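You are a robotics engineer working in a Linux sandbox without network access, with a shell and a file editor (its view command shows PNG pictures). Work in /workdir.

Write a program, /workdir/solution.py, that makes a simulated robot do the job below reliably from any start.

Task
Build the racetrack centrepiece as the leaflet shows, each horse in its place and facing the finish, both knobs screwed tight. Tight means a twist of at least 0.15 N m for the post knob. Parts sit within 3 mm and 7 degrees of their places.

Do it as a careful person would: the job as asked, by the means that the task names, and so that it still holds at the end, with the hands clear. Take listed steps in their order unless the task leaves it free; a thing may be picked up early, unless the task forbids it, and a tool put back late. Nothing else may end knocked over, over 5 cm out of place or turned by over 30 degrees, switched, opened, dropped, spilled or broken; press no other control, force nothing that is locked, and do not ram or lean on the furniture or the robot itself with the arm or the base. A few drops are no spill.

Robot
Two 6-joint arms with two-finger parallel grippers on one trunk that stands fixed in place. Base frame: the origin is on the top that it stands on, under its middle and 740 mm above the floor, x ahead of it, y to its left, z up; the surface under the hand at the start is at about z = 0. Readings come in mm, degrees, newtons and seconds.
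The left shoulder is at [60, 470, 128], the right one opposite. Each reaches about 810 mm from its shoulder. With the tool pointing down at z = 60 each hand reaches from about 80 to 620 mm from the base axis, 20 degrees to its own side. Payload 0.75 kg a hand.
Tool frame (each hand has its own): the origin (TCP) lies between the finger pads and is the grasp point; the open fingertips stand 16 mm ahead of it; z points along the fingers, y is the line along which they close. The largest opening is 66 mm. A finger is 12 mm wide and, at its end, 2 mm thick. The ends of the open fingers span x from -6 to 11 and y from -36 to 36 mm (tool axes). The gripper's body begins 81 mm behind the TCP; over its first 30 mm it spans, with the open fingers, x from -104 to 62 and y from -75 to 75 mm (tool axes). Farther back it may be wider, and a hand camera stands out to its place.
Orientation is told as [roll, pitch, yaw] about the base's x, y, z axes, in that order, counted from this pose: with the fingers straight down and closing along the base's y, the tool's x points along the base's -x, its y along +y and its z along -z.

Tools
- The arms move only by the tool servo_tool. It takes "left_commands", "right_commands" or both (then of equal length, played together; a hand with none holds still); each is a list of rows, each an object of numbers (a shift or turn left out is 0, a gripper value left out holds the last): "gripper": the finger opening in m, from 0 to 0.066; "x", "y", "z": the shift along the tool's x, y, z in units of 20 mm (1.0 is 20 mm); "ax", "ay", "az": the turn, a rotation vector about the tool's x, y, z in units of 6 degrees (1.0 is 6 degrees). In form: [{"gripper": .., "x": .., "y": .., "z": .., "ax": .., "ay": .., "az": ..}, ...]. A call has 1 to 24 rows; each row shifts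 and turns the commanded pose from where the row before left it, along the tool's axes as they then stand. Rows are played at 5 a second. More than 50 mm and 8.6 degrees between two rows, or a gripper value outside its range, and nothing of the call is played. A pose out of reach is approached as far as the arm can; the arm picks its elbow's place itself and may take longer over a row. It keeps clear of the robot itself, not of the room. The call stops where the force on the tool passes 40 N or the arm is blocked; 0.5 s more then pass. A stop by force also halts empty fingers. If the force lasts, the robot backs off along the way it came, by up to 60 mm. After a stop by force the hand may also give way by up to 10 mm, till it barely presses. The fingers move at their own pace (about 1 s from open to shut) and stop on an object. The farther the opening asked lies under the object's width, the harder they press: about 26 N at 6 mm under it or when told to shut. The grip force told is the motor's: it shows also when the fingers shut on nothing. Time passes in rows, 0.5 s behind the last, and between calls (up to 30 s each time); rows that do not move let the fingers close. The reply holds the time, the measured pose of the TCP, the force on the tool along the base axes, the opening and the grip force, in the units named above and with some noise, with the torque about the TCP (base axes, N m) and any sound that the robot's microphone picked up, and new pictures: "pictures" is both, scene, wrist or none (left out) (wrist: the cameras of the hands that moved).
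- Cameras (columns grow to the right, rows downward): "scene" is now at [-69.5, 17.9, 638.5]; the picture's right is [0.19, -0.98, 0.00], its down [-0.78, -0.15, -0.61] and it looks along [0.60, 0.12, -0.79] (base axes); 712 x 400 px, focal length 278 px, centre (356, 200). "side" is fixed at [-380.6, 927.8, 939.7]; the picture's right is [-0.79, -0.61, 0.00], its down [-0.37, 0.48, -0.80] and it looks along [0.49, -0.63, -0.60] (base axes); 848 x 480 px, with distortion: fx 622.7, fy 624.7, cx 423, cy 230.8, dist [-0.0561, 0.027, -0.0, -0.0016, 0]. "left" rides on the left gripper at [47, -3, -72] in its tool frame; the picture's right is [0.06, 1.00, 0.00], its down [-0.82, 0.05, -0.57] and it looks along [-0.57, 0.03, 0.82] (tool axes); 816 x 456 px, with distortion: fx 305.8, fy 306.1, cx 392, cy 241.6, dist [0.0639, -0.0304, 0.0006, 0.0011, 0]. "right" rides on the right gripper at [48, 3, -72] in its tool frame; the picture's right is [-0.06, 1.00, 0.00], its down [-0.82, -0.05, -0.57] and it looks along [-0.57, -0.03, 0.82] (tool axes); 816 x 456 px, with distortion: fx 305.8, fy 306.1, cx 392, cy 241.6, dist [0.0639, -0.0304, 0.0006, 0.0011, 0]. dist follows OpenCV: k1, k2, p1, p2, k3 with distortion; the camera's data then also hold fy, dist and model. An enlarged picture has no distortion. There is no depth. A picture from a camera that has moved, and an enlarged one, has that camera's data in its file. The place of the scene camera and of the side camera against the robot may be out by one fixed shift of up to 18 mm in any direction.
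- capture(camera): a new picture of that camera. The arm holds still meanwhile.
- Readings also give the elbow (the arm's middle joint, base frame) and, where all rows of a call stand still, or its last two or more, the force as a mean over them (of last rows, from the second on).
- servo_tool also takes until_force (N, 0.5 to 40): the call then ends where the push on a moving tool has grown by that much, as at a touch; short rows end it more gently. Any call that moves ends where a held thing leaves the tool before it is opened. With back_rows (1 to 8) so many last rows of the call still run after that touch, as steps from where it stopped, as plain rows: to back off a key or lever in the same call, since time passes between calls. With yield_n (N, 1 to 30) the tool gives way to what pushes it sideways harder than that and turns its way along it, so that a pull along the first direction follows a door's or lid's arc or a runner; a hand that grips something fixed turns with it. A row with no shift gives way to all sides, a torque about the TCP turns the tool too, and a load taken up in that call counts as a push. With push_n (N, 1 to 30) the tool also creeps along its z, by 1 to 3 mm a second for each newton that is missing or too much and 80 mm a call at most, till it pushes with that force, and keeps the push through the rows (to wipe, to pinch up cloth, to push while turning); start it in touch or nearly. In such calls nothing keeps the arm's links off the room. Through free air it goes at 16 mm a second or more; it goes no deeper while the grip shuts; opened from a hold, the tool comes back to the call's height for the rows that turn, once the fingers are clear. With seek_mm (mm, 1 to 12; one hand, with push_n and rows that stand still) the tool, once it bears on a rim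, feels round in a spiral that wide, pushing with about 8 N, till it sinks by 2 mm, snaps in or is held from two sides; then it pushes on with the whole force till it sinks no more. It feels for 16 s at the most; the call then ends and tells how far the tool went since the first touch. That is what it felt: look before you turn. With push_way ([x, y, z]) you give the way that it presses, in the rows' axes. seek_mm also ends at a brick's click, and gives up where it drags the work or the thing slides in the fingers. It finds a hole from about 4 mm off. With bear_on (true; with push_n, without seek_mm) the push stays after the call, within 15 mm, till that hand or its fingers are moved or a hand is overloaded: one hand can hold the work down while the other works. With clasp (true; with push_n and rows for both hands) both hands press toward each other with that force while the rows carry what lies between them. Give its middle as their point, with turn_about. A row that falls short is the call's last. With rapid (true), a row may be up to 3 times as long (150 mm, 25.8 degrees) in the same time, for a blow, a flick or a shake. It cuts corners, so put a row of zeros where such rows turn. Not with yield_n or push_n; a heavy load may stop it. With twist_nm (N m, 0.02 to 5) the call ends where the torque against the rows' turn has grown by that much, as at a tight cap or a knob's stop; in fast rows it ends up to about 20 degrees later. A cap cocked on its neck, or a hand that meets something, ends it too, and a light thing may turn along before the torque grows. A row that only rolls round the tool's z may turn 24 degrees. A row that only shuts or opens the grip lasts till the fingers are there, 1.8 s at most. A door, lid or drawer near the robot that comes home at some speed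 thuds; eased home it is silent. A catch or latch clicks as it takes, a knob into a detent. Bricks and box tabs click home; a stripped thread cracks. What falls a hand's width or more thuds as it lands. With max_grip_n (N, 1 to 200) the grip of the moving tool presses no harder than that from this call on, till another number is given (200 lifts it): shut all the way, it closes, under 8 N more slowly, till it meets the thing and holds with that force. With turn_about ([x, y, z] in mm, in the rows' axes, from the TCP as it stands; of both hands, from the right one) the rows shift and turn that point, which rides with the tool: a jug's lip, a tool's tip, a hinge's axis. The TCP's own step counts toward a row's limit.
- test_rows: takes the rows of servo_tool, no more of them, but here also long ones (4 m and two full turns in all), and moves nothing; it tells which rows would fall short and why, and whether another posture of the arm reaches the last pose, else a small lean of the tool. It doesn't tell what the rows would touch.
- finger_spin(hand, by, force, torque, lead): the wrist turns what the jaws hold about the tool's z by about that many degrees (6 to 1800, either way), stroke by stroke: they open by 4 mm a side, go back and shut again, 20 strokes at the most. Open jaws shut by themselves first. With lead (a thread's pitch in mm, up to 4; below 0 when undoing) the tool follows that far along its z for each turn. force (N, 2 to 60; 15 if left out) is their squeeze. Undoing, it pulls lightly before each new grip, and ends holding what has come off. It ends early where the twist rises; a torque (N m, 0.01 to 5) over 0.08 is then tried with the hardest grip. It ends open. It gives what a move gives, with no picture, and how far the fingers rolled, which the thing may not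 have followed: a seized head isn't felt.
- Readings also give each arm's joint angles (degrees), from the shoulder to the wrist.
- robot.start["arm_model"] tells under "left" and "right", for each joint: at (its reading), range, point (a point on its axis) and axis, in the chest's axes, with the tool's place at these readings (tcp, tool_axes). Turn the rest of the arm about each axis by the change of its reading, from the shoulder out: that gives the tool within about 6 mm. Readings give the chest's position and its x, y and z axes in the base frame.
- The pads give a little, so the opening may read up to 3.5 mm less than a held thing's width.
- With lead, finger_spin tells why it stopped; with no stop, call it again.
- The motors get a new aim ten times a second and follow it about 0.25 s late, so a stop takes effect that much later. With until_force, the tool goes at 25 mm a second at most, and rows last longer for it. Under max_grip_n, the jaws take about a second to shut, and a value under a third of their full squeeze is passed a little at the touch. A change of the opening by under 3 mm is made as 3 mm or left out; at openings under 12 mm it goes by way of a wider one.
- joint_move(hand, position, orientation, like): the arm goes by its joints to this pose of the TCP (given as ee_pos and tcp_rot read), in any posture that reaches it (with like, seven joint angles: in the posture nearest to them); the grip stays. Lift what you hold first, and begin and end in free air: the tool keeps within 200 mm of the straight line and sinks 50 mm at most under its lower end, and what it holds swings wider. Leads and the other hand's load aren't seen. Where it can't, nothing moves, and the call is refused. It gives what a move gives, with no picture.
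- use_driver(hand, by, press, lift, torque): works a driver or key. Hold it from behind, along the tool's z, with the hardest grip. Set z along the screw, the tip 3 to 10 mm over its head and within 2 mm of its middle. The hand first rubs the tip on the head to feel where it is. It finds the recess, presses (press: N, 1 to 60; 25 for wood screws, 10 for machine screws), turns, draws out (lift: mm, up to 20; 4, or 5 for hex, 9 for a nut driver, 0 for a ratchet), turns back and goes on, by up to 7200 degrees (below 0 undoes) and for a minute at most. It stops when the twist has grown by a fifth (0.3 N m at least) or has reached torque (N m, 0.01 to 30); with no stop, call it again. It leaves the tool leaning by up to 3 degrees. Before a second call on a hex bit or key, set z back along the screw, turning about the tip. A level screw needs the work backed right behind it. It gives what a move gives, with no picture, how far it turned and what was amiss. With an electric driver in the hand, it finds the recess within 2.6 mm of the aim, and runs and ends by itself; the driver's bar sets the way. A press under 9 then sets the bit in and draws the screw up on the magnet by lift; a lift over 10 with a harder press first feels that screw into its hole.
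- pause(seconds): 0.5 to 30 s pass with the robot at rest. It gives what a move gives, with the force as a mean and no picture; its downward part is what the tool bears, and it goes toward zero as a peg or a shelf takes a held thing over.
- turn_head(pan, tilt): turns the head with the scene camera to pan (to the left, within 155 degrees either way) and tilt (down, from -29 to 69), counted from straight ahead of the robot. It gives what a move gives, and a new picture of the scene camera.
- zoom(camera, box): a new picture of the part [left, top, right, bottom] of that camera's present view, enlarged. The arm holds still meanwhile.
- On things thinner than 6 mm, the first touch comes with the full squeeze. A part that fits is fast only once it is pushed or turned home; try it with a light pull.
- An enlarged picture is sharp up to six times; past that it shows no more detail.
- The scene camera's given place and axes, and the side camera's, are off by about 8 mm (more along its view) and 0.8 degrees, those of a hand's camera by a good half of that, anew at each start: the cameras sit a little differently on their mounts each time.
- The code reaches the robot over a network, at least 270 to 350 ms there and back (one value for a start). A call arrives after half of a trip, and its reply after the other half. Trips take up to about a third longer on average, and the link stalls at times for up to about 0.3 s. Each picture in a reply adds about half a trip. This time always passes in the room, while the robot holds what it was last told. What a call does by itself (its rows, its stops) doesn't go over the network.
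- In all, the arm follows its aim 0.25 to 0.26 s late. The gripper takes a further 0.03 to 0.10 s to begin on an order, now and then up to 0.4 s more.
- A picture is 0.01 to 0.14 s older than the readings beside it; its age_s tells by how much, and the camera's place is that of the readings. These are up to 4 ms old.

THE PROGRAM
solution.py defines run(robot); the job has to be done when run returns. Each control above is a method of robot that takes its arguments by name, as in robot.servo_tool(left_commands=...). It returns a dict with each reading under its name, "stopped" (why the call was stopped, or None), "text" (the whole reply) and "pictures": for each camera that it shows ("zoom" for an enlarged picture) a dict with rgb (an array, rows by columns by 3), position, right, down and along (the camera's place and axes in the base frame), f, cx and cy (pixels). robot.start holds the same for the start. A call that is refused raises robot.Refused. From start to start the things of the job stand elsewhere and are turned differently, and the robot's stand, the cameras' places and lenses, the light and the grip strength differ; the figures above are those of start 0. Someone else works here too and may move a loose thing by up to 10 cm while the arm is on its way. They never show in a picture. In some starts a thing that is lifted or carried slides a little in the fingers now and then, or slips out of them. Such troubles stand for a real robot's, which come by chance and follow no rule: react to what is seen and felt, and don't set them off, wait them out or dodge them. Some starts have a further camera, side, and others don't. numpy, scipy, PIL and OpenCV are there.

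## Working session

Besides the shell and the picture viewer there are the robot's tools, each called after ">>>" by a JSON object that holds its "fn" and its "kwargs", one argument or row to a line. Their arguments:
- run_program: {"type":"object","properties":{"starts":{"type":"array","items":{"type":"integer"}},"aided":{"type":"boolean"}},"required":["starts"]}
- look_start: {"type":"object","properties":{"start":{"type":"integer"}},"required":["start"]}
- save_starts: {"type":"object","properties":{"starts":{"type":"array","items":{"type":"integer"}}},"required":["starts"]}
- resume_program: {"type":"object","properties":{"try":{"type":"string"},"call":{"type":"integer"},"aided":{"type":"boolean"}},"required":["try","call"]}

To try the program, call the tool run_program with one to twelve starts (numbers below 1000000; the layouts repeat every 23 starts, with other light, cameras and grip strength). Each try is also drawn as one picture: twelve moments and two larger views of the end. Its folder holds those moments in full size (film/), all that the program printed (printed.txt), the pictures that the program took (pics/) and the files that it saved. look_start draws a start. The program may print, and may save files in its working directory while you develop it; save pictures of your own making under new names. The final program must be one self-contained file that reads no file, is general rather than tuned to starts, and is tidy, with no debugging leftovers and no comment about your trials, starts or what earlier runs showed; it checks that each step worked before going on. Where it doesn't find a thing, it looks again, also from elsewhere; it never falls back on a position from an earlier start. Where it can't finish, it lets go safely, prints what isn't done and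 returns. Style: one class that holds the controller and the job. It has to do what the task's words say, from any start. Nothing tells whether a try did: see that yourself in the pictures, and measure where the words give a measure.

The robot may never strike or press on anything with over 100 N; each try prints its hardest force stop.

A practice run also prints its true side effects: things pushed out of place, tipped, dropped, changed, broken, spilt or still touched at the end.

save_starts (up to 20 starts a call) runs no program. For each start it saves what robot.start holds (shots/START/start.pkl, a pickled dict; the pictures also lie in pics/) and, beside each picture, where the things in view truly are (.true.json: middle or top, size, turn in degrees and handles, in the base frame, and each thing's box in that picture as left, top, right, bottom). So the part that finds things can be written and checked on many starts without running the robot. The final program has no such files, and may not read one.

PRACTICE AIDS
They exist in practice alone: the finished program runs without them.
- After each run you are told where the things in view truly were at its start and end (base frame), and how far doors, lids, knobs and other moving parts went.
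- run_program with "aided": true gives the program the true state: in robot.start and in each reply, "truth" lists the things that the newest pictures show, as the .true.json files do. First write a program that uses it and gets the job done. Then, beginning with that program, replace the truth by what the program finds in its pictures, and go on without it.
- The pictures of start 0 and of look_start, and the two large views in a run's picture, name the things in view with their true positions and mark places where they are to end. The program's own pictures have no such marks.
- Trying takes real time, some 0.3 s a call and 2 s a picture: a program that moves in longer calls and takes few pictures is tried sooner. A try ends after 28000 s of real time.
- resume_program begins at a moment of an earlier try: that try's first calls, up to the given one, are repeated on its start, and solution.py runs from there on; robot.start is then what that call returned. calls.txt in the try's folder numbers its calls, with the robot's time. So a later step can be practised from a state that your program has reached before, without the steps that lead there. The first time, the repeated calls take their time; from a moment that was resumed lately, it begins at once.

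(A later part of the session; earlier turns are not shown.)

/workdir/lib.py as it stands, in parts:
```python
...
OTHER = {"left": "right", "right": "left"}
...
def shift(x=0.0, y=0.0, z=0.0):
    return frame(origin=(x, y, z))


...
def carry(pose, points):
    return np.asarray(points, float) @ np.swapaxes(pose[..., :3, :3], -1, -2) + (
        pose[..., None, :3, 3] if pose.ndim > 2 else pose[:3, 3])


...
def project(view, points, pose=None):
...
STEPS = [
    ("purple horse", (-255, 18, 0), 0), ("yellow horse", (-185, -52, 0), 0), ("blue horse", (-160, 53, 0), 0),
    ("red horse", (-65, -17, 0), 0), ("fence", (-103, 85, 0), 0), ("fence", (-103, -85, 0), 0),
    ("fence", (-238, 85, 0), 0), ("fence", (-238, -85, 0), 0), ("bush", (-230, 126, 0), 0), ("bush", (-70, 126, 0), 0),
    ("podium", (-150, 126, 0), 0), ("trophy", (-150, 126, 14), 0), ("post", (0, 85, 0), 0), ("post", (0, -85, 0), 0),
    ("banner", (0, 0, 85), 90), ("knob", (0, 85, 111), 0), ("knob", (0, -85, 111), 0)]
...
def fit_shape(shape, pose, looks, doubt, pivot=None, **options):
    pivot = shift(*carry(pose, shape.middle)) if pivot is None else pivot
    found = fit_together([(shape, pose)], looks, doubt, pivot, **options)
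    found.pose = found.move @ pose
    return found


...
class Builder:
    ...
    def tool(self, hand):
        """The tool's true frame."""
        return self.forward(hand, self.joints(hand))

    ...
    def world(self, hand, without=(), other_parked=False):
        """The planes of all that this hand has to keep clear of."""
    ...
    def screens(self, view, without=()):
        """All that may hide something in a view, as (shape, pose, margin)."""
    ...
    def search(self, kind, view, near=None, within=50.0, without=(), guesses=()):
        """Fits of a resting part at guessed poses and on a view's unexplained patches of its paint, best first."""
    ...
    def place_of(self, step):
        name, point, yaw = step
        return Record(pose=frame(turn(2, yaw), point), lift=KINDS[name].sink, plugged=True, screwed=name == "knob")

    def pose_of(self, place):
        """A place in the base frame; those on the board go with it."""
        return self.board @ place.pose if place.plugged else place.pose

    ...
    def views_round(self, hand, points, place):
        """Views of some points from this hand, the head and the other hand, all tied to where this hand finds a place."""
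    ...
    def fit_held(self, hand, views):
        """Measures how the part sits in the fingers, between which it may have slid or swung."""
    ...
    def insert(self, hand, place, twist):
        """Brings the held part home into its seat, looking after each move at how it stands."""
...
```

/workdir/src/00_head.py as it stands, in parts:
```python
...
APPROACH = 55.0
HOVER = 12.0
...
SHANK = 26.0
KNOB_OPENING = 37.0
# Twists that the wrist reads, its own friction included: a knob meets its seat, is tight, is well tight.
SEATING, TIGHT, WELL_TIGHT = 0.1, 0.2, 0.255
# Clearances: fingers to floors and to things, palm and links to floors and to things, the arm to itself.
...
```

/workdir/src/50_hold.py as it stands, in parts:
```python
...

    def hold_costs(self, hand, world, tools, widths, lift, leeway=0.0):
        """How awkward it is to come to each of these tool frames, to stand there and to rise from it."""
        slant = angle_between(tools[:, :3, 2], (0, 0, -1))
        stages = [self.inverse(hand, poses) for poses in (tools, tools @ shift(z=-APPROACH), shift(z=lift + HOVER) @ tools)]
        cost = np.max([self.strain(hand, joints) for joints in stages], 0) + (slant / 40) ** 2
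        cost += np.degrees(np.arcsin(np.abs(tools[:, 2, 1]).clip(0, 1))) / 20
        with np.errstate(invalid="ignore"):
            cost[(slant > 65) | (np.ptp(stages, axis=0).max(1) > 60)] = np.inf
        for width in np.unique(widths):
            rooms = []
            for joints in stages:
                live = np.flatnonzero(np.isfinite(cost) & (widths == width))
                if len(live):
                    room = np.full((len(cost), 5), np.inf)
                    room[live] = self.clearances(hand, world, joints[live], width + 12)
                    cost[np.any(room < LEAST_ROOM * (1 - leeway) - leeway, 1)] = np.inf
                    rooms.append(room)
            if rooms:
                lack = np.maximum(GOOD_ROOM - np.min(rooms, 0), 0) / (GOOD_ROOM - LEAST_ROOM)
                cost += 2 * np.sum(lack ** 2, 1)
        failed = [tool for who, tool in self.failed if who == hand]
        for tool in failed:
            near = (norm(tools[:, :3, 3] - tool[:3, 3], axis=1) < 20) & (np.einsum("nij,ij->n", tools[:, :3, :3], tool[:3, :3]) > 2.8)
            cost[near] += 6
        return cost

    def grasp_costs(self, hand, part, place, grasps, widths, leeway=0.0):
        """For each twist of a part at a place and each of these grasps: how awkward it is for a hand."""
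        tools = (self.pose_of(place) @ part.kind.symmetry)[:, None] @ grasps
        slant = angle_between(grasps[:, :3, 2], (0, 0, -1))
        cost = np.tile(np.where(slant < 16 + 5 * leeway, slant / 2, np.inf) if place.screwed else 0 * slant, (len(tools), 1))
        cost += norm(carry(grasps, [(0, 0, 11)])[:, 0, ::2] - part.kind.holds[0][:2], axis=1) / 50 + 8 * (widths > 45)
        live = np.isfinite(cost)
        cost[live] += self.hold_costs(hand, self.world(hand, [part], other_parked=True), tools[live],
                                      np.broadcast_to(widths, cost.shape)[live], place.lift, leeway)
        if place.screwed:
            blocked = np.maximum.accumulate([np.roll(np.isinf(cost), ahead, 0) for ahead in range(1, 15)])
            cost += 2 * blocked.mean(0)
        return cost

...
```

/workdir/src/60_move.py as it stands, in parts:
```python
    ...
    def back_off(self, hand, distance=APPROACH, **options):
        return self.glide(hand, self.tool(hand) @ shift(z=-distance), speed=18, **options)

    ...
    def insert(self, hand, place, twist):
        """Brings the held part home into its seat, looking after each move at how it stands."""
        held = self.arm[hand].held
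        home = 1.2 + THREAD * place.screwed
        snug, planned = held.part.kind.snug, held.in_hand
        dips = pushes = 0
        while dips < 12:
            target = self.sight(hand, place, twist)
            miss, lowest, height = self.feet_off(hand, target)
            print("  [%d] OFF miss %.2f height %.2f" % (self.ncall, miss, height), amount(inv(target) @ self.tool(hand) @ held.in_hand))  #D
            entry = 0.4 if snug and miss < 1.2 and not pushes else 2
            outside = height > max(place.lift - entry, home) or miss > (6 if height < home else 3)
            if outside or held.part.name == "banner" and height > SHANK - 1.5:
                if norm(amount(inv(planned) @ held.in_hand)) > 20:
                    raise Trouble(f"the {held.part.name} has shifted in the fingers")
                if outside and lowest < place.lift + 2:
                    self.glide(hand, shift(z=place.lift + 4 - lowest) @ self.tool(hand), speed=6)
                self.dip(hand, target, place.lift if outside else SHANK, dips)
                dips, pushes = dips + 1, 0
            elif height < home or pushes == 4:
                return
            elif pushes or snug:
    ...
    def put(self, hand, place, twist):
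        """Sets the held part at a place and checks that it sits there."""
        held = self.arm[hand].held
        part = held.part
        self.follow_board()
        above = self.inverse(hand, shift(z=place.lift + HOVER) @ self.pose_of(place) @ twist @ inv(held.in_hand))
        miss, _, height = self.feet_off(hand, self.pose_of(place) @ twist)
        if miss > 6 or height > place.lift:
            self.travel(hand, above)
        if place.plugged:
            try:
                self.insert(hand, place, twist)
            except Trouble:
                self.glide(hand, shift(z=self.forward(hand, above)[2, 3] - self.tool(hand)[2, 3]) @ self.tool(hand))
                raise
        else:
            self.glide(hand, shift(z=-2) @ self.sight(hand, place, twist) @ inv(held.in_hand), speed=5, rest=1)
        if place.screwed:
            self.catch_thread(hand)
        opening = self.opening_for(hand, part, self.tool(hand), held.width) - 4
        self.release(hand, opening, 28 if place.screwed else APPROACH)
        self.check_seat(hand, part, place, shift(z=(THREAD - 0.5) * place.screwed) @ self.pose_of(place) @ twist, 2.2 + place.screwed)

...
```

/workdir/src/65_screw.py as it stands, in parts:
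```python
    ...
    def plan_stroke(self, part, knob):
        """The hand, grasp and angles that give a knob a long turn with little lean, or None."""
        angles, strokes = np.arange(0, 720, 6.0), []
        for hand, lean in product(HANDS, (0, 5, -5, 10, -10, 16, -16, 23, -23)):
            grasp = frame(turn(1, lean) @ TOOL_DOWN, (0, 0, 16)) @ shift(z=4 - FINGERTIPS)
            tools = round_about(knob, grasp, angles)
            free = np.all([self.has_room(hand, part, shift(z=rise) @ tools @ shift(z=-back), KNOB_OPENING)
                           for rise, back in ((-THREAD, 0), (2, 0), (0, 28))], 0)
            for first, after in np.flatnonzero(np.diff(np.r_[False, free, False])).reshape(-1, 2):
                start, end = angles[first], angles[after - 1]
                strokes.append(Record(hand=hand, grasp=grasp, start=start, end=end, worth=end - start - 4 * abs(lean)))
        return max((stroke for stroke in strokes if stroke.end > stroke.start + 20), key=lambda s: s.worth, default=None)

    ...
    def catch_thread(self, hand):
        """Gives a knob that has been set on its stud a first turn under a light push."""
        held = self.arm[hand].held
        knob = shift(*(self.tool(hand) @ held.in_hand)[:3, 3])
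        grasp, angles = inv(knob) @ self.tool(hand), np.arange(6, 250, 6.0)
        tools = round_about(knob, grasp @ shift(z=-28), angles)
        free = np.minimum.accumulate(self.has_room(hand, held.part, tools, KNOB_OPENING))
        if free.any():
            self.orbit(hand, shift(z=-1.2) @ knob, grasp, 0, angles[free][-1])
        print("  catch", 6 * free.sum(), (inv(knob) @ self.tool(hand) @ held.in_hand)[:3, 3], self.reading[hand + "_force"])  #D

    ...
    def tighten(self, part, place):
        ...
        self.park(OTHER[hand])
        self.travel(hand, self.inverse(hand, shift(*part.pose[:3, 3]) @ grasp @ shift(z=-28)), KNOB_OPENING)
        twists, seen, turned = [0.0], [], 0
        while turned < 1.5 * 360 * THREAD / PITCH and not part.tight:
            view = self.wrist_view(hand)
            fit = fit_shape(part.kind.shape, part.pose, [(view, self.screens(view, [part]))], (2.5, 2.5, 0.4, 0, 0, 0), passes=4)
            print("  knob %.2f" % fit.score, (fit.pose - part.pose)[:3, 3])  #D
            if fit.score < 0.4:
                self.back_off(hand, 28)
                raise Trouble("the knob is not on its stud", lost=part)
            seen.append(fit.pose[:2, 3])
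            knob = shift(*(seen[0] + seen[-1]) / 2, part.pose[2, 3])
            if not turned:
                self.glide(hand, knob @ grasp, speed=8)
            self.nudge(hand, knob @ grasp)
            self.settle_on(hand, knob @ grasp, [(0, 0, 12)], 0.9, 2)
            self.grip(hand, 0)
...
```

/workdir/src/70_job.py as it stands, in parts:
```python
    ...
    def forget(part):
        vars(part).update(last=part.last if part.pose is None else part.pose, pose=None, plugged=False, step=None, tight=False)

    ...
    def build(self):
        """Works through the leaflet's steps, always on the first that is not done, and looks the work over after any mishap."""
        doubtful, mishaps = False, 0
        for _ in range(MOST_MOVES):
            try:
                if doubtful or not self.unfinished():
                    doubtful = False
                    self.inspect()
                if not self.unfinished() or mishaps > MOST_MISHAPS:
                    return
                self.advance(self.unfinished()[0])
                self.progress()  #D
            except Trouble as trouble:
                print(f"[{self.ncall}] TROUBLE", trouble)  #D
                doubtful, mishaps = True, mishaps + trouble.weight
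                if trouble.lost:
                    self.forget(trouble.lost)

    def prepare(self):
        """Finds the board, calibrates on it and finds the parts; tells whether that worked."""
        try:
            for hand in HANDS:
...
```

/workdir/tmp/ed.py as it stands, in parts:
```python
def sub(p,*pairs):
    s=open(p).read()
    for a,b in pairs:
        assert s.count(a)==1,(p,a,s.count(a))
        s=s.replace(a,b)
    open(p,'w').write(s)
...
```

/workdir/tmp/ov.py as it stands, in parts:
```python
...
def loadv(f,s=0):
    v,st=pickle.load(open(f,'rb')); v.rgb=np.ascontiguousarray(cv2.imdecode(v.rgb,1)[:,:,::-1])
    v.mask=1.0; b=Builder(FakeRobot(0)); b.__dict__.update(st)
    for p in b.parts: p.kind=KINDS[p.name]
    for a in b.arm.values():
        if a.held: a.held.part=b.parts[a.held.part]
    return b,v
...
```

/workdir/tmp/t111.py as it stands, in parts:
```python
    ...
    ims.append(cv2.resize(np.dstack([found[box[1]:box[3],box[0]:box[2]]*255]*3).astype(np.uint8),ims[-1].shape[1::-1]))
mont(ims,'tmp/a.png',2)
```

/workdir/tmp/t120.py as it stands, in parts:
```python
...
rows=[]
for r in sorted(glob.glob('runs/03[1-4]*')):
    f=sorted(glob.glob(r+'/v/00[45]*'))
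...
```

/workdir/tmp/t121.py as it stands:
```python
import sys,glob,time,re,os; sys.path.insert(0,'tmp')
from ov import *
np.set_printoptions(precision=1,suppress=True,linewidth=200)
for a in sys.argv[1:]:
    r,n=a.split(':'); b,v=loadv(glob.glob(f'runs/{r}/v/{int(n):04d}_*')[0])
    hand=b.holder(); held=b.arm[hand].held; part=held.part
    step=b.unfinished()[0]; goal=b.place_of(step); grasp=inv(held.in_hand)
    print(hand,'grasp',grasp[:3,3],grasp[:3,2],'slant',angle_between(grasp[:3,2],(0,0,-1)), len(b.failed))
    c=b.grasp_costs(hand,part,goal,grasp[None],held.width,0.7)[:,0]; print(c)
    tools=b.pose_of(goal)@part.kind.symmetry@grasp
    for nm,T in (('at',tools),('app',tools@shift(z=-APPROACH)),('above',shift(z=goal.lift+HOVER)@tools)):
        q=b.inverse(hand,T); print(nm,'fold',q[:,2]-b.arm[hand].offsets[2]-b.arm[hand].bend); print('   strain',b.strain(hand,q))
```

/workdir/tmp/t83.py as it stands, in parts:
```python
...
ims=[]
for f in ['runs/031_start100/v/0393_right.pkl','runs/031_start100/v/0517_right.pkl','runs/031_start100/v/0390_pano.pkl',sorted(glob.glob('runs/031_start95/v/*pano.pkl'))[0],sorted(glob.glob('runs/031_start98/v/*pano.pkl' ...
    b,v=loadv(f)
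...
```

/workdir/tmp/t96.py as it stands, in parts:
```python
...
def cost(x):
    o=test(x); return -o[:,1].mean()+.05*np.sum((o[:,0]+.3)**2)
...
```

```bash
cd /workdir && cat src/03_vision.py
```

```text
# ---------------------------------------------------------------- laying shapes over pictures

# Hue (middle, spread), saturation (least, most) and value (least, most).
PAINTS = {
    "red": ((0, 18), (0.35, 2), (0.08, 2)), "blue": ((222, 24), (0.3, 2), (0.1, 2)),
    "purple": ((285, 36), (0.24, 2), (0.08, 2)), "yellow": ((46, 11), (0.62, 2), (0.25, 2)),
    "leaves": ((105, 50), (0.25, 2), (0.06, 0.62)), "black": ((0, 200), (-1, 0.5), (-1, 0.41)),
    "white": ((0, 200), (-1, 0.36), (0.3, 2)), "gold": ((40, 14), (0.45, 2), (0.08, 2)),
    "grass": ((110, 35), (0.3, 2), (0.15, 2)), "wood": ((30, 14), (0.32, 0.75), (0.2, 2)),
    "tray": ((0, 200), (0.29, 2), (0.1, 2)), "dark": ((0, 200), (-1, 2), (-1, 0.3)), "glossy": ((0, 200), (-1, 2), (-1, 2)),
    "roses": ((65, 85), (0.25, 2), (0.06, 0.7)), "stone": ((0, 200), (-1, 0.48), (0.12, 2)),
    "bore": ((0, 200), (-1, 2), (-1, 0.5))}
SCATTER = np.r_[np.zeros((1, 6)), np.random.default_rng(0).normal(size=(239, 6))]


def enters(shape, pose, origin, targets, margin=0.0):
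    """Where each ray from the origin first meets a shape, as a share of the way to its target; inf for a miss."""
    planes = shape.planes @ inv(pose)
    height = planes[:, :3] @ origin + planes[:, 3] - margin
    slope = (targets - origin) @ planes[:, :3].T
    with np.errstate(divide="ignore", invalid="ignore"):
        share = -height / slope
    first = np.maximum.reduceat(np.where(slope < 0, share, 0), shape.starts, 1)
    last = np.minimum.reduceat(np.where(slope >= 0, share, np.inf), shape.starts, 1)
    return np.where((first > 0) & (first < last), first, np.inf).min(1)


def in_sight(origin, points, screens):
    """Which points none of the (shape, pose, margin) screens hides."""
    free = np.ones(len(points), bool)
    if len(points):
        rays = unit(points - origin)
        for shape, pose, margin in screens:
            centre = carry(pose, shape.middle) - origin
            near = free & (norm(centre - rays * np.maximum(rays @ centre, 0)[:, None], axis=1) < shape.radius + margin)
            if near.any():
                free[near] = enters(shape, pose, origin, points[near], margin) > 1
    return free


def outline(shape, pose, view, screens=(), count=320):
    """Points on what the view shows of a shape's outline, with their outward directions."""
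    camera = view.pose[:3, 3]
    facing = shape.sides @ np.r_[carry(inv(pose), camera), 1] > 0
    sharp = shape.sharp & (norm(pose[:3, 3] - camera) < 120)
    rim = np.flatnonzero(facing.any(1) & (sharp | ~facing.all(1)))
    ends = carry(pose, shape.edges[rim])
    along = ends[:, 1] - ends[:, 0]
    lengths = norm(np.cross(along, unit(ends[:, 0] - camera)), axis=1)
    reach, spacing = np.cumsum(lengths), max(lengths.sum() / count, 0.8)
    marks = np.arange(spacing / 2, reach.max(initial=0), spacing)
    edge = np.searchsorted(reach, marks)
    points = ends[edge, 1] - along[edge] * ((reach[edge] - marks) / lengths[edge])[:, None]
    outward = unit(np.cross(along[edge], points - camera))
    outward *= np.sign(np.sum(outward * (shape.sides[rim[edge], :, :3].sum(1) @ pose[:3, :3].T), 1))[:, None]
    keep = enters(shape, pose, camera, points + 0.4 * outward) >= np.where(
        sharp[rim[edge]], 1 - 1.2 / norm(points - camera, axis=1), np.inf)
    whole = max(keep.sum(), 1)
    keep &= in_picture(view, project(view, points), 4) & (unit(points - camera) @ view.pose[:3, 2] > 0.55)
    keep[keep] = in_sight(camera, points[keep], screens)
    return Record(points=points[keep], outward=outward[keep], along=unit(along[edge][keep]),
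                  paints=shape.paints[rim[edge]][keep], share=keep.sum() / whole)


def paint_match(rgb, paint):
    """From 0 to 1, how well colours agree with a paint."""
    hue, saturation, value = np.moveaxis(cv2.cvtColor(rgb.astype(np.float32) / 255, cv2.COLOR_RGB2HSV), -1, 0)
    (middle, spread), *ranges = PAINTS[paint]
    match = np.clip((spread - np.abs((hue - middle + 180) % 360 - 180)) / 8 + 0.5, 0, 1)
    for level, (low, high) in zip((saturation, value), ranges):
        match *= np.clip(np.minimum(level - low, high - level) / 0.1 + 0.5, 0, 1)
    return match


def edge_lines(view, shape, pose, screens, reach, count, grain):
    """Looks across a shape's outline in a view; gives the edges met, in mm outwards, and how much each counts."""
    rim = outline(shape, pose, view, screens, count)
    if len(rim.points) < 6:
        return None
    pixels = project(view, rim.points)
    along = unit(project(view, rim.points + 0.1 * rim.along) - pixels)
    across = along[:, ::-1] * (1, -1)
    scale = np.sum((project(view, rim.points + 0.1 * rim.outward) - pixels) * across, 1) / 0.1
    across, scale = across * np.sign(scale)[:, None], np.maximum(np.abs(scale), 0.05)
    half = int(min(reach * np.median(scale), 45)) + 6
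    steps = np.arange(-half, half + 1.0)
    spots = pixels[:, None] + steps[:, None] * across[:, None]
    colours = sum(sample(view.rgb, spots + side * along[:, None]).astype(np.float32) for side in (-1.2, 0, 1.2)) / 3
    colours = (colours[:, :-2] + 2 * colours[:, 1:-1] + colours[:, 2:]) / 4
    jump = norm(colours[:, 2:] - colours[:, :-2], axis=2)
    before, here, after = jump[:, 1:-3], jump[:, 2:-2], jump[:, 3:-1]
    inner, outer = colours[:, :-6], colours[:, 6:]
    contrast = here / ((inner + outer).mean(2) / 2 + 30)
    weight = ((here > before) & (here >= after)) * contrast ** 2 / (contrast ** 2 + 0.07 ** 2)
    weight *= in_picture(view, spots[:, 4:-4], 2)
    for paint in set(rim.paints):
        weight[rim.paints == paint] *= 0.45 + 0.55 * paint_match(inner[rim.paints == paint], paint)
    place = (steps[4:-4] + 0.5 * (before - after) / np.minimum(before - 2 * here + after, -1e-6)) / scale[:, None]
    best = np.argsort(-weight, 1)[:, :6]
    rim.place, rim.weight = np.take_along_axis(place, best, 1), np.take_along_axis(weight, best, 1)
    rim.grain = np.maximum(grain, 0.8 / scale)
    return rim


def settle(slopes, place, weight, grain, prior, reach):
    """The step, in units of its doubt, that brings the outline onto the most edges.

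    Points that alone tell about some way to move, such as the ends of a bar, get a louder voice."""
    count, size = slopes.shape
    firmness, ways = np.linalg.eigh(slopes.T @ slopes + np.eye(size))
    voice = np.sum((slopes @ ways) ** 2 / firmness, 1)
    voice = 0.5 / count + 0.5 * voice / voice.sum()

    def support(steps, blur):
        gap = place - (steps @ slopes.T)[..., None]
        return weight * np.exp(-0.5 * gap ** 2 / (grain[:, None] ** 2 + blur ** 2))

    def worth(steps, blur):
        return support(steps, blur).max(-1) @ voice - 0.008 * np.sum((steps + prior) ** 2, -1)

    def descend(steps, blurs):
        for blur in blurs:
            shares = support(steps, blur)
            shares /= shares.sum(-1, keepdims=True) + 0.15
            trust = 0.15 / (grain ** 2 + blur ** 2)
            stiffness = np.einsum("kn,ni,nj->kij", shares.sum(-1) * trust, slopes, slopes) + np.eye(size)
            pull = ((shares * place).sum(-1) * trust) @ slopes - prior
            steps = np.linalg.solve(stiffness, pull[..., None])[..., 0]
        best = worth(steps, 0).argmax()
        return steps[best], inv(stiffness[best])

    trials = SCATTER[:int(np.clip(reach * 30, 8, len(SCATTER))), :size]
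    trials = trials * min(1, reach / 2.5 / np.sqrt(np.mean(np.sum(slopes ** 2, 1))))
    step, spread = descend(trials[np.argsort(-worth(trials, reach / 7))[:4]], np.geomspace(reach / 5, 0.1, 7))
    if reach > 3:
        scans = step + ways.T[:, None] * np.linspace(-3, 3, 25)[:, None]
        peaks = scans[np.arange(size), worth(scans, reach / 20).argmax(1)]
        step, spread = descend(np.r_[[step], peaks], (0.7, 0.4, 0.2, 0.1))
    return step, support(step, 0.3).max(-1), voice, spread


def fit_together(members, looks, doubt, pivot, passes=3, count=260, least_grain=0.4):
    """The motion that brings (shape, pose) members onto their outlines in (view, screens) looks.

    doubt holds six spreads, in mm and degrees, along and about the axes of the pivot frame."""
    doubt = np.asarray(doubt, float)
    free = doubt > 0
    radius = max(shape.radius for shape, _ in members)
    reach = 2.5 * np.hypot(doubt[:3].max(), np.radians(doubt[3:].max()) * radius * 0.8)
    total, found = np.zeros(6), Record(move=np.eye(4), score=0.0, share=0.0, spread=doubt, scores=[])
    for _ in range(passes):
        rims = [edge_lines(view, shape, found.move @ pose, [screen for screen in screens if screen[1] is not pose],
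                           reach, count, least_grain) for view, screens in looks for shape, pose in members]
        seen = [rim for rim in rims if rim is not None]
        if not seen:
            return Record(move=np.eye(4), score=0.0, share=0.0, spread=doubt, scores=[])
        points, outward, place, weight, grain = (np.concatenate([getattr(rim, name) for rim in seen])
                                                 for name in ("points", "outward", "place", "weight", "grain"))
        points, outward = carry(inv(pivot), points) - total[:3], outward @ pivot[:3, :3]
        slopes = (np.c_[outward, np.radians(np.cross(points, outward))] * doubt)[:, free]
        step, support, voice, spread = settle(slopes, place, weight, grain, total[free] / doubt[free], reach)
        total[free] += step * doubt[free]
        found.move, found.score = pivot @ motion(total) @ inv(pivot), support @ voice
        found.share, found.spread = max(rim.share for rim in seen), np.zeros(6)
        found.spread[free] = np.sqrt(np.diag(spread)) * doubt[free]
        found.scores = [(len(part), round(float(part.mean()), 2)) for part in np.split(support, np.cumsum([len(rim.points) for rim in seen])[:-1])]
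        reach = max(reach / 2.5, 1.5)
    return found


def fit_shape(shape, pose, looks, doubt, pivot=None, **options):
    pivot = shift(*carry(pose, shape.middle)) if pivot is None else pivot
    found = fit_together([(shape, pose)], looks, doubt, pivot, **options)
    found.pose = found.move @ pose
    return found


def stamp(image, view, corners, value):
    """Paints a convex solid's place in a view."""
    if carry(inv(view.pose), corners)[:, 2].min() > 5:
        cv2.fillConvexPoly(image, cv2.convexHull(project(view, corners).clip(-9999, 9999).astype(np.int32)), value)


def paint_map(view, paint, known, grounds=None):
    """Where a view shows a paint outside the known (shape, pose) pairs and, given grounds, unlike what lies round it."""
    rgb = cv2.GaussianBlur(view.rgb, (0, 0), 0.8)
    free, labels = np.ones(rgb.shape[:2], np.float32), np.zeros(rgb.shape[:2], np.uint8)
    for shape, pose in known:
        for solid in shape.solids:
            stamp(free, view, carry(pose, solid), 0)
    found = paint_match(rgb, paint) * view.mask * cv2.erode(free, np.ones((3, 3)))
    if grounds is not None:
        for label, corners in enumerate(grounds, 1):
            stamp(labels, view, corners, label)
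        shrink = min(view.pose[2, 3] / view.focal[0] / 5, 1)
        small, bare = (cv2.resize(image, None, fx=shrink, fy=shrink, interpolation=cv2.INTER_AREA)
                       for image in (rgb, np.dstack([free * (labels == 0)] * 3)))
        around = cv2.blur(small * bare, (41, 41)) / (cv2.blur(bare, (41, 41)) + 1e-4)
        ground = cv2.medianBlur(np.where(bare > 0.5, small, around).clip(0, 255).astype(np.uint8), 21)
        ground = cv2.resize(ground, rgb.shape[1::-1]).astype(np.float32)
        for label in np.unique(labels[labels > 0]):
            ground[labels == label] = np.median(rgb[labels == label], 0)
        unlike = norm(rgb - ground, axis=2) / (ground.mean(2) + 30)
        if paint == "white":
            tints = [np.ptp(colours, axis=2) / (colours.max(2) + 1.0) + 0.01 for colours in (rgb, ground)]
            unlike = np.maximum(unlike, (0.8 - tints[0] / tints[1]) * (labels > 0))
        found *= np.clip(unlike / np.where(labels > 0, 0.3, 0.12) - 0.7, 0, 1)
    return found


def coverage(kind, pose, view, found):
    """How much of a part a paint map shows; the shaded sides of an upright white one are taken on trust."""
    return sample(found, project(view, carry(pose, kind.core))).mean() + 0.3 * (kind.paint == "white" and pose[2, 2] > 0.99)


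def changed_since(view, earlier):
    """The view, masked to where it differs from an earlier one of the same camera."""
    new, old = (cv2.GaussianBlur(rgb.astype(np.float32), (0, 0), 1.5) + 1 for rgb in (view.rgb, earlier.rgb))
    old *= np.median((new / old)[::8, ::8], (0, 1))
    return Record(**{**vars(view), "mask": np.clip(norm(new - old, axis=2) / (old.mean(2) + 30) / 0.12 - 1, 0, 1)})


def lettering_vote(pose, view, screens):
    """Above 0 if a view shows the banner's lettering the way up that a pose has it, below 0 if the other way."""
    x = np.arange(-46, 46.1, 0.5)
    letters = np.stack(np.broadcast_arrays(x, -9, np.arange(7, 20, 2)[:, None]), -1)
    vote = 0.0
    for face in pose @ KINDS["banner"].symmetry:
        points = carry(face, letters)
        seen = in_picture(view, project(view, points[3])) & in_sight(view.pose[:3, 3], points[3], screens)
        if unit(face[:3, 3] - view.pose[:3, 3]) @ face[:3, 1] > 0.2 and seen.mean() > 0.5:
            ink = sample(view.rgb, project(view, points))[:, seen, 1].mean(0)
            for way in (1, -1):
                strokes = np.abs(x[seen, None] - way * STEMS - np.arange(-3, 3.1, 0.5)[:, None, None]).min(2) < 1.9
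                vote += way * np.corrcoef(ink, strokes)[0, 1:].max()
    return vote


def peg_vote(pose, view, screens):
    """Above 0 if a view shows the podium's peg, or the lack of it, at the end that a pose has it, below 0 if not."""
    camera = carry(inv(pose), view.pose[:3, 3]) - (0, 0, 10)
    end, beside = np.sign(camera[2]), 6 * unit(np.cross(camera, (0, 0, 1)))
    points = carry(pose, np.outer(10 + end * np.arange(13, 20), (0, 0, 1)) + beside * [[[0]], [[1]], [[-1]]])
    flat = points.reshape(-1, 3)
    if not np.all(in_picture(view, project(view, flat)) & in_sight(view.pose[:3, 3], flat, screens)):
        return 0.0
    middle, *sides = sample(view.rgb, project(view, points)).astype(float)
    warmth = np.median(((middle - sides) @ (1, 0, -1)).min(0) / (middle.mean(1) + 30))
    return -end * np.clip(warmth / 0.12 - 1, -1, 1) * unit(camera)[2] ** 2


def right_way_up(name, pose, looks):
    """The pose of a part whose outline is much the same both ways up, turned over if (view, screens) looks say so."""
    vote = {"banner": lettering_vote, "podium": peg_vote}.get(name)
    if vote and sum(vote(pose, *look) for look in looks) < -0.15:
        return pose @ frame(turn(0, 180), (0, 0, KINDS[name].shape.corners[:, 2].max()))
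    return pose


def resting(kind, rest, place, floor):
    """The pose of a part that is turned by rest and lies on a floor with its middle over a place."""
    height = floor - (kind.shape.corners @ rest.T)[:, 2].min()
    return frame(rest, np.r_[np.asarray(place)[:2] - (rest @ kind.shape.middle)[:2], height])


def placings(kind, view, found, seed, floor):
    """Poses near a point in which a part would cover the most of a paint map, each with a handicap for rare rests."""
    span = max(kind.shape.radius / 3, 6)
    shifts = np.stack(np.meshgrid(*[np.linspace(-span, span, min(int(span / 2.5), 8) * 2 + 1)] * 2, 0), -1).reshape(-1, 3)
    trials = []
    for order, rest in enumerate(kind.rests):
        plugged = floor > 0 and rest[2, 2] > 0.99
        pose = resting(kind, rest, (0, 0), floor - kind.foot * plugged)
        centre = carry(pose, kind.centre)
        place = onto_level(view, project(view, seed), centre[2])[0] * (1, 1, 0)
        sweep = 360 / len(kind.symmetry) if abs(rest[2, 2]) > 0.99 else 360
        poses = frame(turn(2, np.arange(0, sweep, min(400 / kind.shape.radius, 24))), place) @ shift(*-centre[:2]) @ pose
        cover = sample(found, project(view, carry(poses, kind.core)[:, None] + shifts[:, None])).mean(2)
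        cover -= 0.001 * norm(shifts, axis=1)
        for k in np.argsort(-cover.max(1))[:15 if kind.round else 4]:
            trials.append((cover[k].max(), shift(*shifts[cover[k].argmax()]) @ poses[k], 0.1 * (order > 0)))
    most = max(trial[0] for trial in trials)
    return [trial[1:] for trial in trials if trial[0] > max(0.3, 0.75 * most)]


def tumblings(kind, maps, point, count=600):
    """Poses of any attitude near a point in which a part covers the most of several (view, paint map) pairs."""
    chance = np.random.default_rng(0)

    def cover(poses):
        return sum(sample(found, project(view, carry(poses, kind.core[:60] - kind.centre))).mean(1) for view, found in maps)

    poses = frame(Rotation.random(count, 0).as_matrix(), chance.normal(point, 8, (count, 3)))
    covers = cover(poses)
    for size in np.geomspace(10, 1, 50):
        trials = poses @ motion(chance.normal(0, np.repeat([size, np.degrees(size / kind.shape.radius)], 3), (count, 6)))
        gains = cover(trials) - covers
        poses[gains > 0], covers = trials[gains > 0], covers + np.maximum(gains, 0)
    return poses[np.argsort(-covers)[:80]] @ shift(*-kind.centre)
```

```bash
cd /workdir && grep -l "fit_held" tmp/*.py | xargs ls -t | head -5; cat tmp/ov.py | head -60
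```

```text
tmp/t114.py
tmp/e1.py
tmp/lib_old.py
tmp/t40.py
import sys; sys.path.insert(0,'tmp'); sys.path.insert(0,'.')
from sv import *
def draw(view,items,screens=(),box=None,scale=1,gain=1,pad=14,count=320,size=None):
    """items: (shape,pose[,colour]); crop round the first item unless box given"""
    if box is None:
        px=project(view,carry(items[0][1],items[0][0].corners)); lo=px.min(0)-pad; hi=px.max(0)+pad
        H,W=view.rgb.shape[:2]; box=np.r_[np.clip(lo,0,(W-8,H-8)),np.clip(hi,8,(W,H))].astype(int)
    if size: scale=min(size[0]/(box[2]-box[0]),size[1]/(box[3]-box[1]))
    im=view.rgb[box[1]:box[3],box[0]:box[2],::-1]
    if gain!=1: im=(255*np.clip(im/255*gain,0,1)**0.8).astype(np.uint8)
    im=cv2.resize(im,None,fx=scale,fy=scale,interpolation=cv2.INTER_CUBIC)
    for it in items:
        o=outline(it[0],it[1],view,screens if len(it)<4 else (),count)
        for p in (project(view,o.points)-box[:2]+.5)*scale-.5: cv2.circle(im,(int(round(p[0])),int(round(p[1]))),0 if scale<2.5 else 1,it[2] if len(it)>2 else (255,255,0),-1)
    return im
NAMES={'track fence':'fence','finish post':'post','finish banner':'banner','rose bush':'bush','podium':'podium','gold trophy':'trophy','post knob':'knob'}
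def kname(t): return NAMES.get(t['name'],t['name'].replace('race',''))
def tpose(t):
    k=KINDS[kname(t)]
    return frame(turn(2,t['yaw'])@turn(1,t['tilt']),t['centre'])@shift(*-k.shape.middle)
class FakeRobot:
    def __init__(s,n): s.start=pickle.load(open(f'shots/{n}/start.pkl','rb'))
def offline(s):
    b=Builder(FakeRobot(s%23)); st=pickle.load(open(f'runs/007_start{s}/state_cal.pkl','rb')); b.__dict__.update(st)
    log=pickle.load(open(f'runs/007_start{s}/log.pkl','rb'))
    for c,kw,r in log: b.reading.update(r)
    b.parts=Builder(FakeRobot(0)).parts; b.trays=[]; b.bench=b.board.copy(); b.leaflet=b.board@shift(-160,175,-18)
    d=pickle.load(open(f'runs/007_start{s}/v_survey.pkl','rb')); over=d['view']
    H,W=over.rgb.shape[:2]; xs=np.round(np.linspace(0,W,4)).astype(int); ys=np.round(np.linspace(0,H,4)).astype(int)
    for k,t in enumerate(d['tiles']):
        j,i=divmod(k,3); g=over.rgb[ys[j]:ys[j+1],xs[i]:xs[i+1]].mean((0,1))/t.rgb.mean((0,1)); t.rgb=(t.rgb*g).clip(0,255).astype(np.uint8)
    v=stitch(over,d['tiles']); v.mask=1.0
    return b,v
def loadv(f,s=0):
    v,st=pickle.load(open(f,'rb')); v.rgb=np.ascontiguousarray(cv2.imdecode(v.rgb,1)[:,:,::-1])
    v.mask=1.0; b=Builder(FakeRobot(0)); b.__dict__.update(st)
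    for p in b.parts: p.kind=KINDS[p.name]
    for a in b.arm.values():
        if a.held: a.held.part=b.parts[a.held.part]
    return b,v
def moves(run):
    """(call no, hand, control, kw, aim, motors, reading) for each move"""
    b=Builder(FakeRobot(0)); out=[]
    for n,(c,kw,r) in enumerate(pickle.load(open(f'{run}/log.pkl','rb')),1):
        b.reading.update(r)
        for h in HANDS:
            if c in('servo_tool','joint_move') and (h+'_commands' in kw or kw.get('hand')==h): out.append((n,h,c,kw,r['aim'][h],b.read_joints(h),r))
    return out
```

```bash
cd /workdir && cat tmp/t114.py; cat mkx.sh mk.sh
```

```text
import sys,glob,re,os,io,contextlib; sys.path.insert(0,'tmp')
from ov import *
np.set_printoptions(precision=1,suppress=True,linewidth=200)
# wrist-only in-hand fits of long parts: when is a slide tried / taken
n=tried=0; gains=[]
for d in sys.argv[1:]:
    for f in sorted(glob.glob(d+'/v/*_[lr]*.pkl')):
        b,v=loadv(f); hand=f.split('_')[-1][:-4]; held=b.arm[hand].held
        if not held or held.part.kind.round: continue
        o=io.StringIO(); before=held.in_hand; n+=1; msg=''
        with contextlib.redirect_stdout(o):
            try: b.fit_held(hand,[v])
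            except Trouble as t: msg=str(t)
        L=o.getvalue().split('\n'); S=[l for l in L if 'slide' in l]
        if S or msg:
            tried+=1; h=max(float(l.split()[1]) for l in L if 'held' in l); s=float(S[0].split()[1]) if S else 0; gains.append(s-h)
            if s>h+0.1 or msg: print(f[5:-4],held.part.name,h,s,amount(inv(before)@held.in_hand),msg)
print(n,tried,np.round(100*np.sort(gains)))
#!/bin/bash
cd /workdir; cat exp/common.py exp/$1.py > tmp/e.py; ./mk.sh tmp/e.py
#!/bin/bash
cd /workdir
cat $(ls src/*.py | grep -v 99_) > lib.py
if [ -z "$1" ]; then cat src/*.py | grep -v '#D$' > solution.py; else cat lib.py dev.py $1 > solution.py; fi
python3 -m py_compile solution.py
```

```bash
cd /workdir && cat > tmp/t122.py <<'E'
import sys,glob,re,os,io,contextlib,time; sys.path.insert(0,'tmp')
from ov import *
np.set_printoptions(precision=1,suppress=True,linewidth=200)
# three-view in-hand fits: wide search against a tight fit from the last estimate
names=sys.argv[1].split(',')
out=[]
for d in sys.argv[2:]:
    F={int(os.path.basename(f)[:4]):f for f in glob.glob(d+'/v/*.pkl')}
    for n in sorted(F):
        if not(re.search('_(left|right)',F[n]) and 'zscene' in F.get(n+1,'') and re.search('_z[lr]',F.get(n+2,''))): continue
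        b,v=loadv(F[n]); hand=F[n].split('_')[-1][:-4]; held=b.arm[hand].held
        if not held or held.part.pose is None or held.part.name.split()[-1] not in names: continue
        far={'scene':loadv(F[n+1])[1],OTHER[hand]:loadv(F[n+2])[1]}
        b.wrist_view=lambda h:v; b.zoom=lambda c,p:far[c]
        steps=[s for s in STEPS if (s[0]=='knob')==(held.part.name=='knob')]
        place=min((b.place_of(s) for s in steps),key=lambda p:norm((b.pose_of(p)-held.part.pose)[:2,3]))
        with contextlib.redirect_stdout(io.StringIO()):
            try: views,err=b.views_round(hand,None,place)
            except Trouble: continue
            held.part.pose=None; before=held.in_hand; tool=b.tool(hand)
            looks=[(w,b.screens(w,[held.part])) for w in views]
            t=fit_shape(held.part.kind.shape,tool@before,looks,(1,.7,1,1,1.5,.7),tool@shift(z=10))
        o=io.StringIO()
        with contextlib.redirect_stdout(o):
            try: b.fit_held(hand,views)
            except Trouble: pass
        h=max(float(l.split()[1]) for l in o.getvalue().split('\n') if 'held' in l)
        feet=held.part.kind.feet; gap=carry(t.pose,feet)-carry(tool@held.in_hand,feet)
        out.append(t.score-h)
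        if t.score>h+0.025: print(d[5:],n,held.part.name,'wide %.2f tight %.2f'%(h,t.score),gap[norm(gap,axis=1).argmax()],flush=True)
print(len(out),np.percentile(out,[0,5,25,50,75,95,100]).round(3)*100)
E
./mkx.sh e9; (timeout 550 python3 tmp/t122.py post runs/034_start{74,77,59,61} > tmp/o1.txt 2>&1 & timeout 550 python3 tmp/t122.py bush,podium,trophy,fence runs/034_start{66,63,70} > tmp/o2.txt 2>&1; wait); cat tmp/o1.txt tmp/o2.txt
```

```text
034_start74 546 post wide 0.54 tight 0.66 [ 2.2 -0.5 -2.8]
50 [-15.5 -12.   -1.5  -0.6  -0.2   0.3  12.5]
94 [-33.4 -11.6  -1.3  -0.4   0.    0.6   1.5]
```

```bash
cd /workdir && awk '/\[424\] MOVE/,/\[558\] PICK/' runs/034_start74/log.txt | grep -E "OFF|held|error" | cut -c1-170 | sed -n '1,20p;36,50p'
```

```text
  error 0.78 [(55, 0.79)] [-1.28 -0.4   0.86 -0.03  0.08 -0.03] [0.36 0.74 0.5 ]
  error 0.72 [(88, 0.78), (29, 0.94), (170, 0.66), (7, 0.56)] [ 0.13 -0.06  0.9   0.09  0.01 -0.21] [0.16 0.2  0.84]
  error 0.71 [(102, 0.73), (41, 0.94), (156, 0.62), (67, 0.75)] [ 0.75  0.23  0.41 -0.08 -0.09 -0.19] [0.2  0.18 0.82]
  held 0.78 [(173, 0.74), (153, 0.84), (178, 0.78)] [ 0.85  0.19 -1.29  0.24 -0.93  0.16] [0.16 0.07 0.15 0.48 0.13 0.45]
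  [431] OFF miss 2.39 height 20.45 [-1.34  2.02 20.36  0.01 -0.75 -0.14]
  error 0.77 [(55, 0.78)] [-1.3  -0.46  0.78 -0.03  0.07 -0.05] [0.33 0.77 0.49]
  error 0.70 [(86, 0.8), (9, 0.62), (156, 0.65)] [ 0.12 -0.13  0.86  0.1   0.   -0.23] [0.18 0.21 0.85]
  error 0.66 [(97, 0.71), (110, 0.66), (64, 0.71)] [ 0.85  0.48  0.01 -0.    0.08  0.03] [0.22 0.28 0.85]
  held 0.80 [(173, 0.76), (153, 0.86), (175, 0.81)] [ 0.23 -0.18  0.17  0.24 -0.1   0.37] [0.15 0.07 0.15 0.49 0.13 0.45]
  [436] OFF miss 1.50 height 10.55 [ 1.16  0.8  10.54  0.24 -0.15 -0.54]
  error 0.82 [(48, 0.85)] [ 0.65  0.97  1.66 -0.04  0.07 -0.08] [0.52 0.66 0.41]
  error 0.70 [(86, 0.78), (150, 0.65)] [ 0.16 -0.14  0.82  0.11 -0.01 -0.24] [0.18 0.21 0.85]
  error 0.67 [(97, 0.71), (106, 0.66), (66, 0.74)] [ 0.76  0.59 -0.08  0.    0.06 -0.02] [0.23 0.29 0.84]
  held 0.57 [(170, 0.69), (149, 0.78), (168, 0.27)] [-0.64 -0.1  -3.49  0.09  0.83  0.05] [0.18 0.08 0.18 0.57 0.13 0.51]
  [445] OFF miss 3.09 height 12.83 [-1.83 -2.38 12.73  0.03  0.79  0.08]
  error 0.74 [(48, 0.75)] [-1.12 -0.51  0.61 -0.02  0.04 -0.05] [0.34 0.83 0.52]
  error 0.72 [(86, 0.8), (24, 0.9), (152, 0.64)] [ 0.15 -0.08  0.92  0.08  0.   -0.2 ] [0.17 0.2  0.85]
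  error 0.68 [(95, 0.72), (25, 0.82), (119, 0.66), (60, 0.72)] [ 0.81  0.33 -0.14 -0.09 -0.01 -0.09] [0.21 0.2  0.85]
  held 0.78 [(173, 0.71), (155, 0.84), (176, 0.81)] [0.33 0.17 3.39 0.03 0.96 0.  ] [0.15 0.08 0.15 0.51 0.13 0.45]
  [454] OFF miss 3.82 height 11.27 [ 1.62  3.4  11.22  0.49  0.46 -0.02]
  error 0.82 [(44, 0.87)] [ 0.68  0.77  1.46 -0.03  0.06 -0.06] [0.52 0.75 0.4 ]
  error 0.73 [(79, 0.87), (102, 0.61)] [ 0.12 -0.12  0.65  0.09  0.01 -0.19] [0.22 0.22 0.86]
  error 0.67 [(96, 0.7), (69, 0.66), (68, 0.75)] [ 0.71  0.54  0.01 -0.    0.05 -0.03] [0.24 0.29 0.84]
  held 0.58 [(170, 0.68), (135, 0.82), (158, 0.29)] [-0.93 -0.23 -3.39 -0.07 -0.77  0.37] [0.19 0.13 0.18 0.6  0.14 0.48]
  [485] OFF miss 2.88 height 7.44 [-0.97 -2.84  7.35  0.65 -0.75 -0.43]
  error 0.71 [(46, 0.78)] [ 1.81 -0.78  0.67 -0.02 -0.01  0.03] [0.45 0.9  0.48]
  error 0.72 [(79, 0.87), (105, 0.59)] [ 0.13 -0.12  0.71  0.09  0.01 -0.19] [0.22 0.22 0.86]
  error 0.67 [(96, 0.71), (84, 0.65), (61, 0.76)] [ 0.86  0.57  0.01  0.01  0.04 -0.03] [0.23 0.29 0.86]
  held 0.57 [(165, 0.67), (138, 0.81), (156, 0.27)] [-0.88  0.14  1.08  0.97  1.28 -0.25] [0.19 0.1  0.18 0.62 0.15 0.47]
  [489] OFF miss 3.59 height 3.17 [-0.69 -3.2   3.04 -1.04  0.98 -0.64]
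  error 0.72 [(38, 0.75)] [-1.08 -0.68  0.57 -0.02 -0.01 -0.04] [0.4  1.03 0.63]
  error 0.73 [(81, 0.85), (29, 0.91), (124, 0.61)] [ 0.15 -0.08  0.78  0.09 -0.   -0.18] [0.18 0.2  0.85]
  error 0.64 [(95, 0.71), (18, 0.8), (107, 0.6), (58, 0.71)] [ 0.44  0.55 -0.15 -0.08  0.01 -0.02] [0.21 0.23 0.86]
  held 0.77 [(157, 0.72), (155, 0.83), (179, 0.8)] [ 1.46  0.09  2.41 -1.04  1.01 -0.21] [0.17 0.08 0.14 0.56 0.13 0.43]
  [497] OFF miss 6.23 height 11.12 [ 3.83  4.6  11.1   0.63 -0.16  1.4 ]
```

```bash
cd /workdir && cat > tmp/e1.py <<'E'
from ed import *
sub('src/60_move.py',
("""        snug, planned = held.part.kind.snug, held.in_hand
        dips = pushes = 0
        while dips < 12:
""","""        snug, banner, planned = held.part.kind.snug, held.part.name == "banner", held.in_hand
        dips = pushes = 0
        while dips < (5 if banner else 12):
"""),
("""            outside = height > max(place.lift - entry, home) or miss > (6 if height < home else 3)
            if outside or held.part.name == "banner" and height > SHANK - 1.5:
""","""            high, astray = height > max(place.lift - entry, home), miss > (6 if height < home else 3)
            if snug and pushes and astray and not high:  # The fingers have slid, and a pull would lift the board.
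                return
            outside = high or astray
            if outside or banner and height > SHANK - 1.5:
"""),
("28 if place.screwed else APPROACH","KNOB_APPROACH if place.screwed else APPROACH"))
sub('src/50_hold.py',
("def hold_costs(self, hand, world, tools, widths, lift, leeway=0.0):","def hold_costs(self, hand, world, tools, widths, lift, leeway=0.0, approach=APPROACH):"),
("for poses in (tools, tools @ shift(z=-APPROACH), shift(z=lift + HOVER) @ tools)]","for poses in (tools, tools @ shift(z=-approach), shift(z=lift + HOVER) @ tools)]"),
("""        live = np.isfinite(cost)
        cost[live] += self.hold_costs(hand, self.world(hand, [part], other_parked=True), tools[live],
                                      np.broadcast_to(widths, cost.shape)[live], place.lift, leeway)
""","""        live, approach = np.isfinite(cost), KNOB_APPROACH if place.screwed and leeway else APPROACH
        cost[live] += self.hold_costs(hand, self.world(hand, [part], other_parked=True), tools[live],
                                      np.broadcast_to(widths, cost.shape)[live], place.lift, leeway, approach)
"""))
sub('src/00_head.py',("KNOB_OPENING = 37.0\n","KNOB_OPENING = 37.0\nKNOB_APPROACH = 28.0\n"))
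s=open('src/65_screw.py').read()
s=s.replace("(0, 28))","(0, KNOB_APPROACH))").replace("shift(z=-28)","shift(z=-KNOB_APPROACH)").replace("back_off(hand, 28","back_off(hand, KNOB_APPROACH")
open('src/65_screw.py','w').write(s)
sub('src/70_job.py',("""                    self.forget(trouble.lost)
""","""                    self.forget(trouble.lost)
            except ValueError:  # A picture gave a fit nothing to work on.
                print(f"[{self.ncall}] TROUBLE CRASH", traceback.format_exc())  #D
                doubtful, mishaps = True, mishaps + 4
"""))
E
python3 tmp/e1.py && ./mkx.sh e9 && grep -n "28" src/65_screw.py; python3 tmp/t121.py 034_start70:747 | head -2
cat > tmp/t123.py <<'E'
import sys,glob,re,os; sys.path.insert(0,'tmp')
from ov import *
# leaflets of all layouts, rectified
runs={}
for r in sorted(glob.glob('runs/03[1-4]*')):
    f=sorted(glob.glob(r+'/v/*pano.pkl')); g=sorted(glob.glob(r+'/v/00[45]*_[lr]*'))
    if f and g: runs[int(r.split('start')[1])%23]=(r,f[0],g[0])
ims=[]
for k in sorted(runs):
    r,f,g=runs[k]; _,v=loadv(f); b,_=loadv(g)
    W,H=336,240
    u,t=np.meshgrid(np.linspace(-210,210,W),np.linspace(1,0,H))
    P=carry(b.leaflet,np.stack([u,150*t,4+260*t],-1).reshape(-1,3)); px=project(v,P).reshape(H,W,2).astype(np.float32)
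    im=cv2.remap(v.rgb[:,:,::-1],px[...,0],px[...,1],cv2.INTER_CUBIC); cv2.putText(im,f'L{k} '+r[5:],(4,H-4),0,.5,(0,0,255),1); ims.append(im)
print(sorted(runs))
while len(ims)%5: ims.append(0*ims[0])
cv2.imwrite('tmp/a.png',np.vstack([np.hstack(ims[i:i+5]) for i in range(0,len(ims),5)]))
E
rm -f tmp/a.png; python3 tmp/t123.py
```

```text
right grasp [ 0.7 -0.2 28.2] [-0.1 -0.  -1. ] slant 6.327212423199053 2
[inf inf inf inf inf inf inf inf inf inf inf inf inf inf inf inf inf inf inf 7.  6.6 6.4 6.2 6.2]
[0, 1, 2, 3, 4, 5, 6, 7, 8, 9, 10, 11, 12, 13, 14, 15, 16, 17, 18, 19, 20, 21, 22]
```

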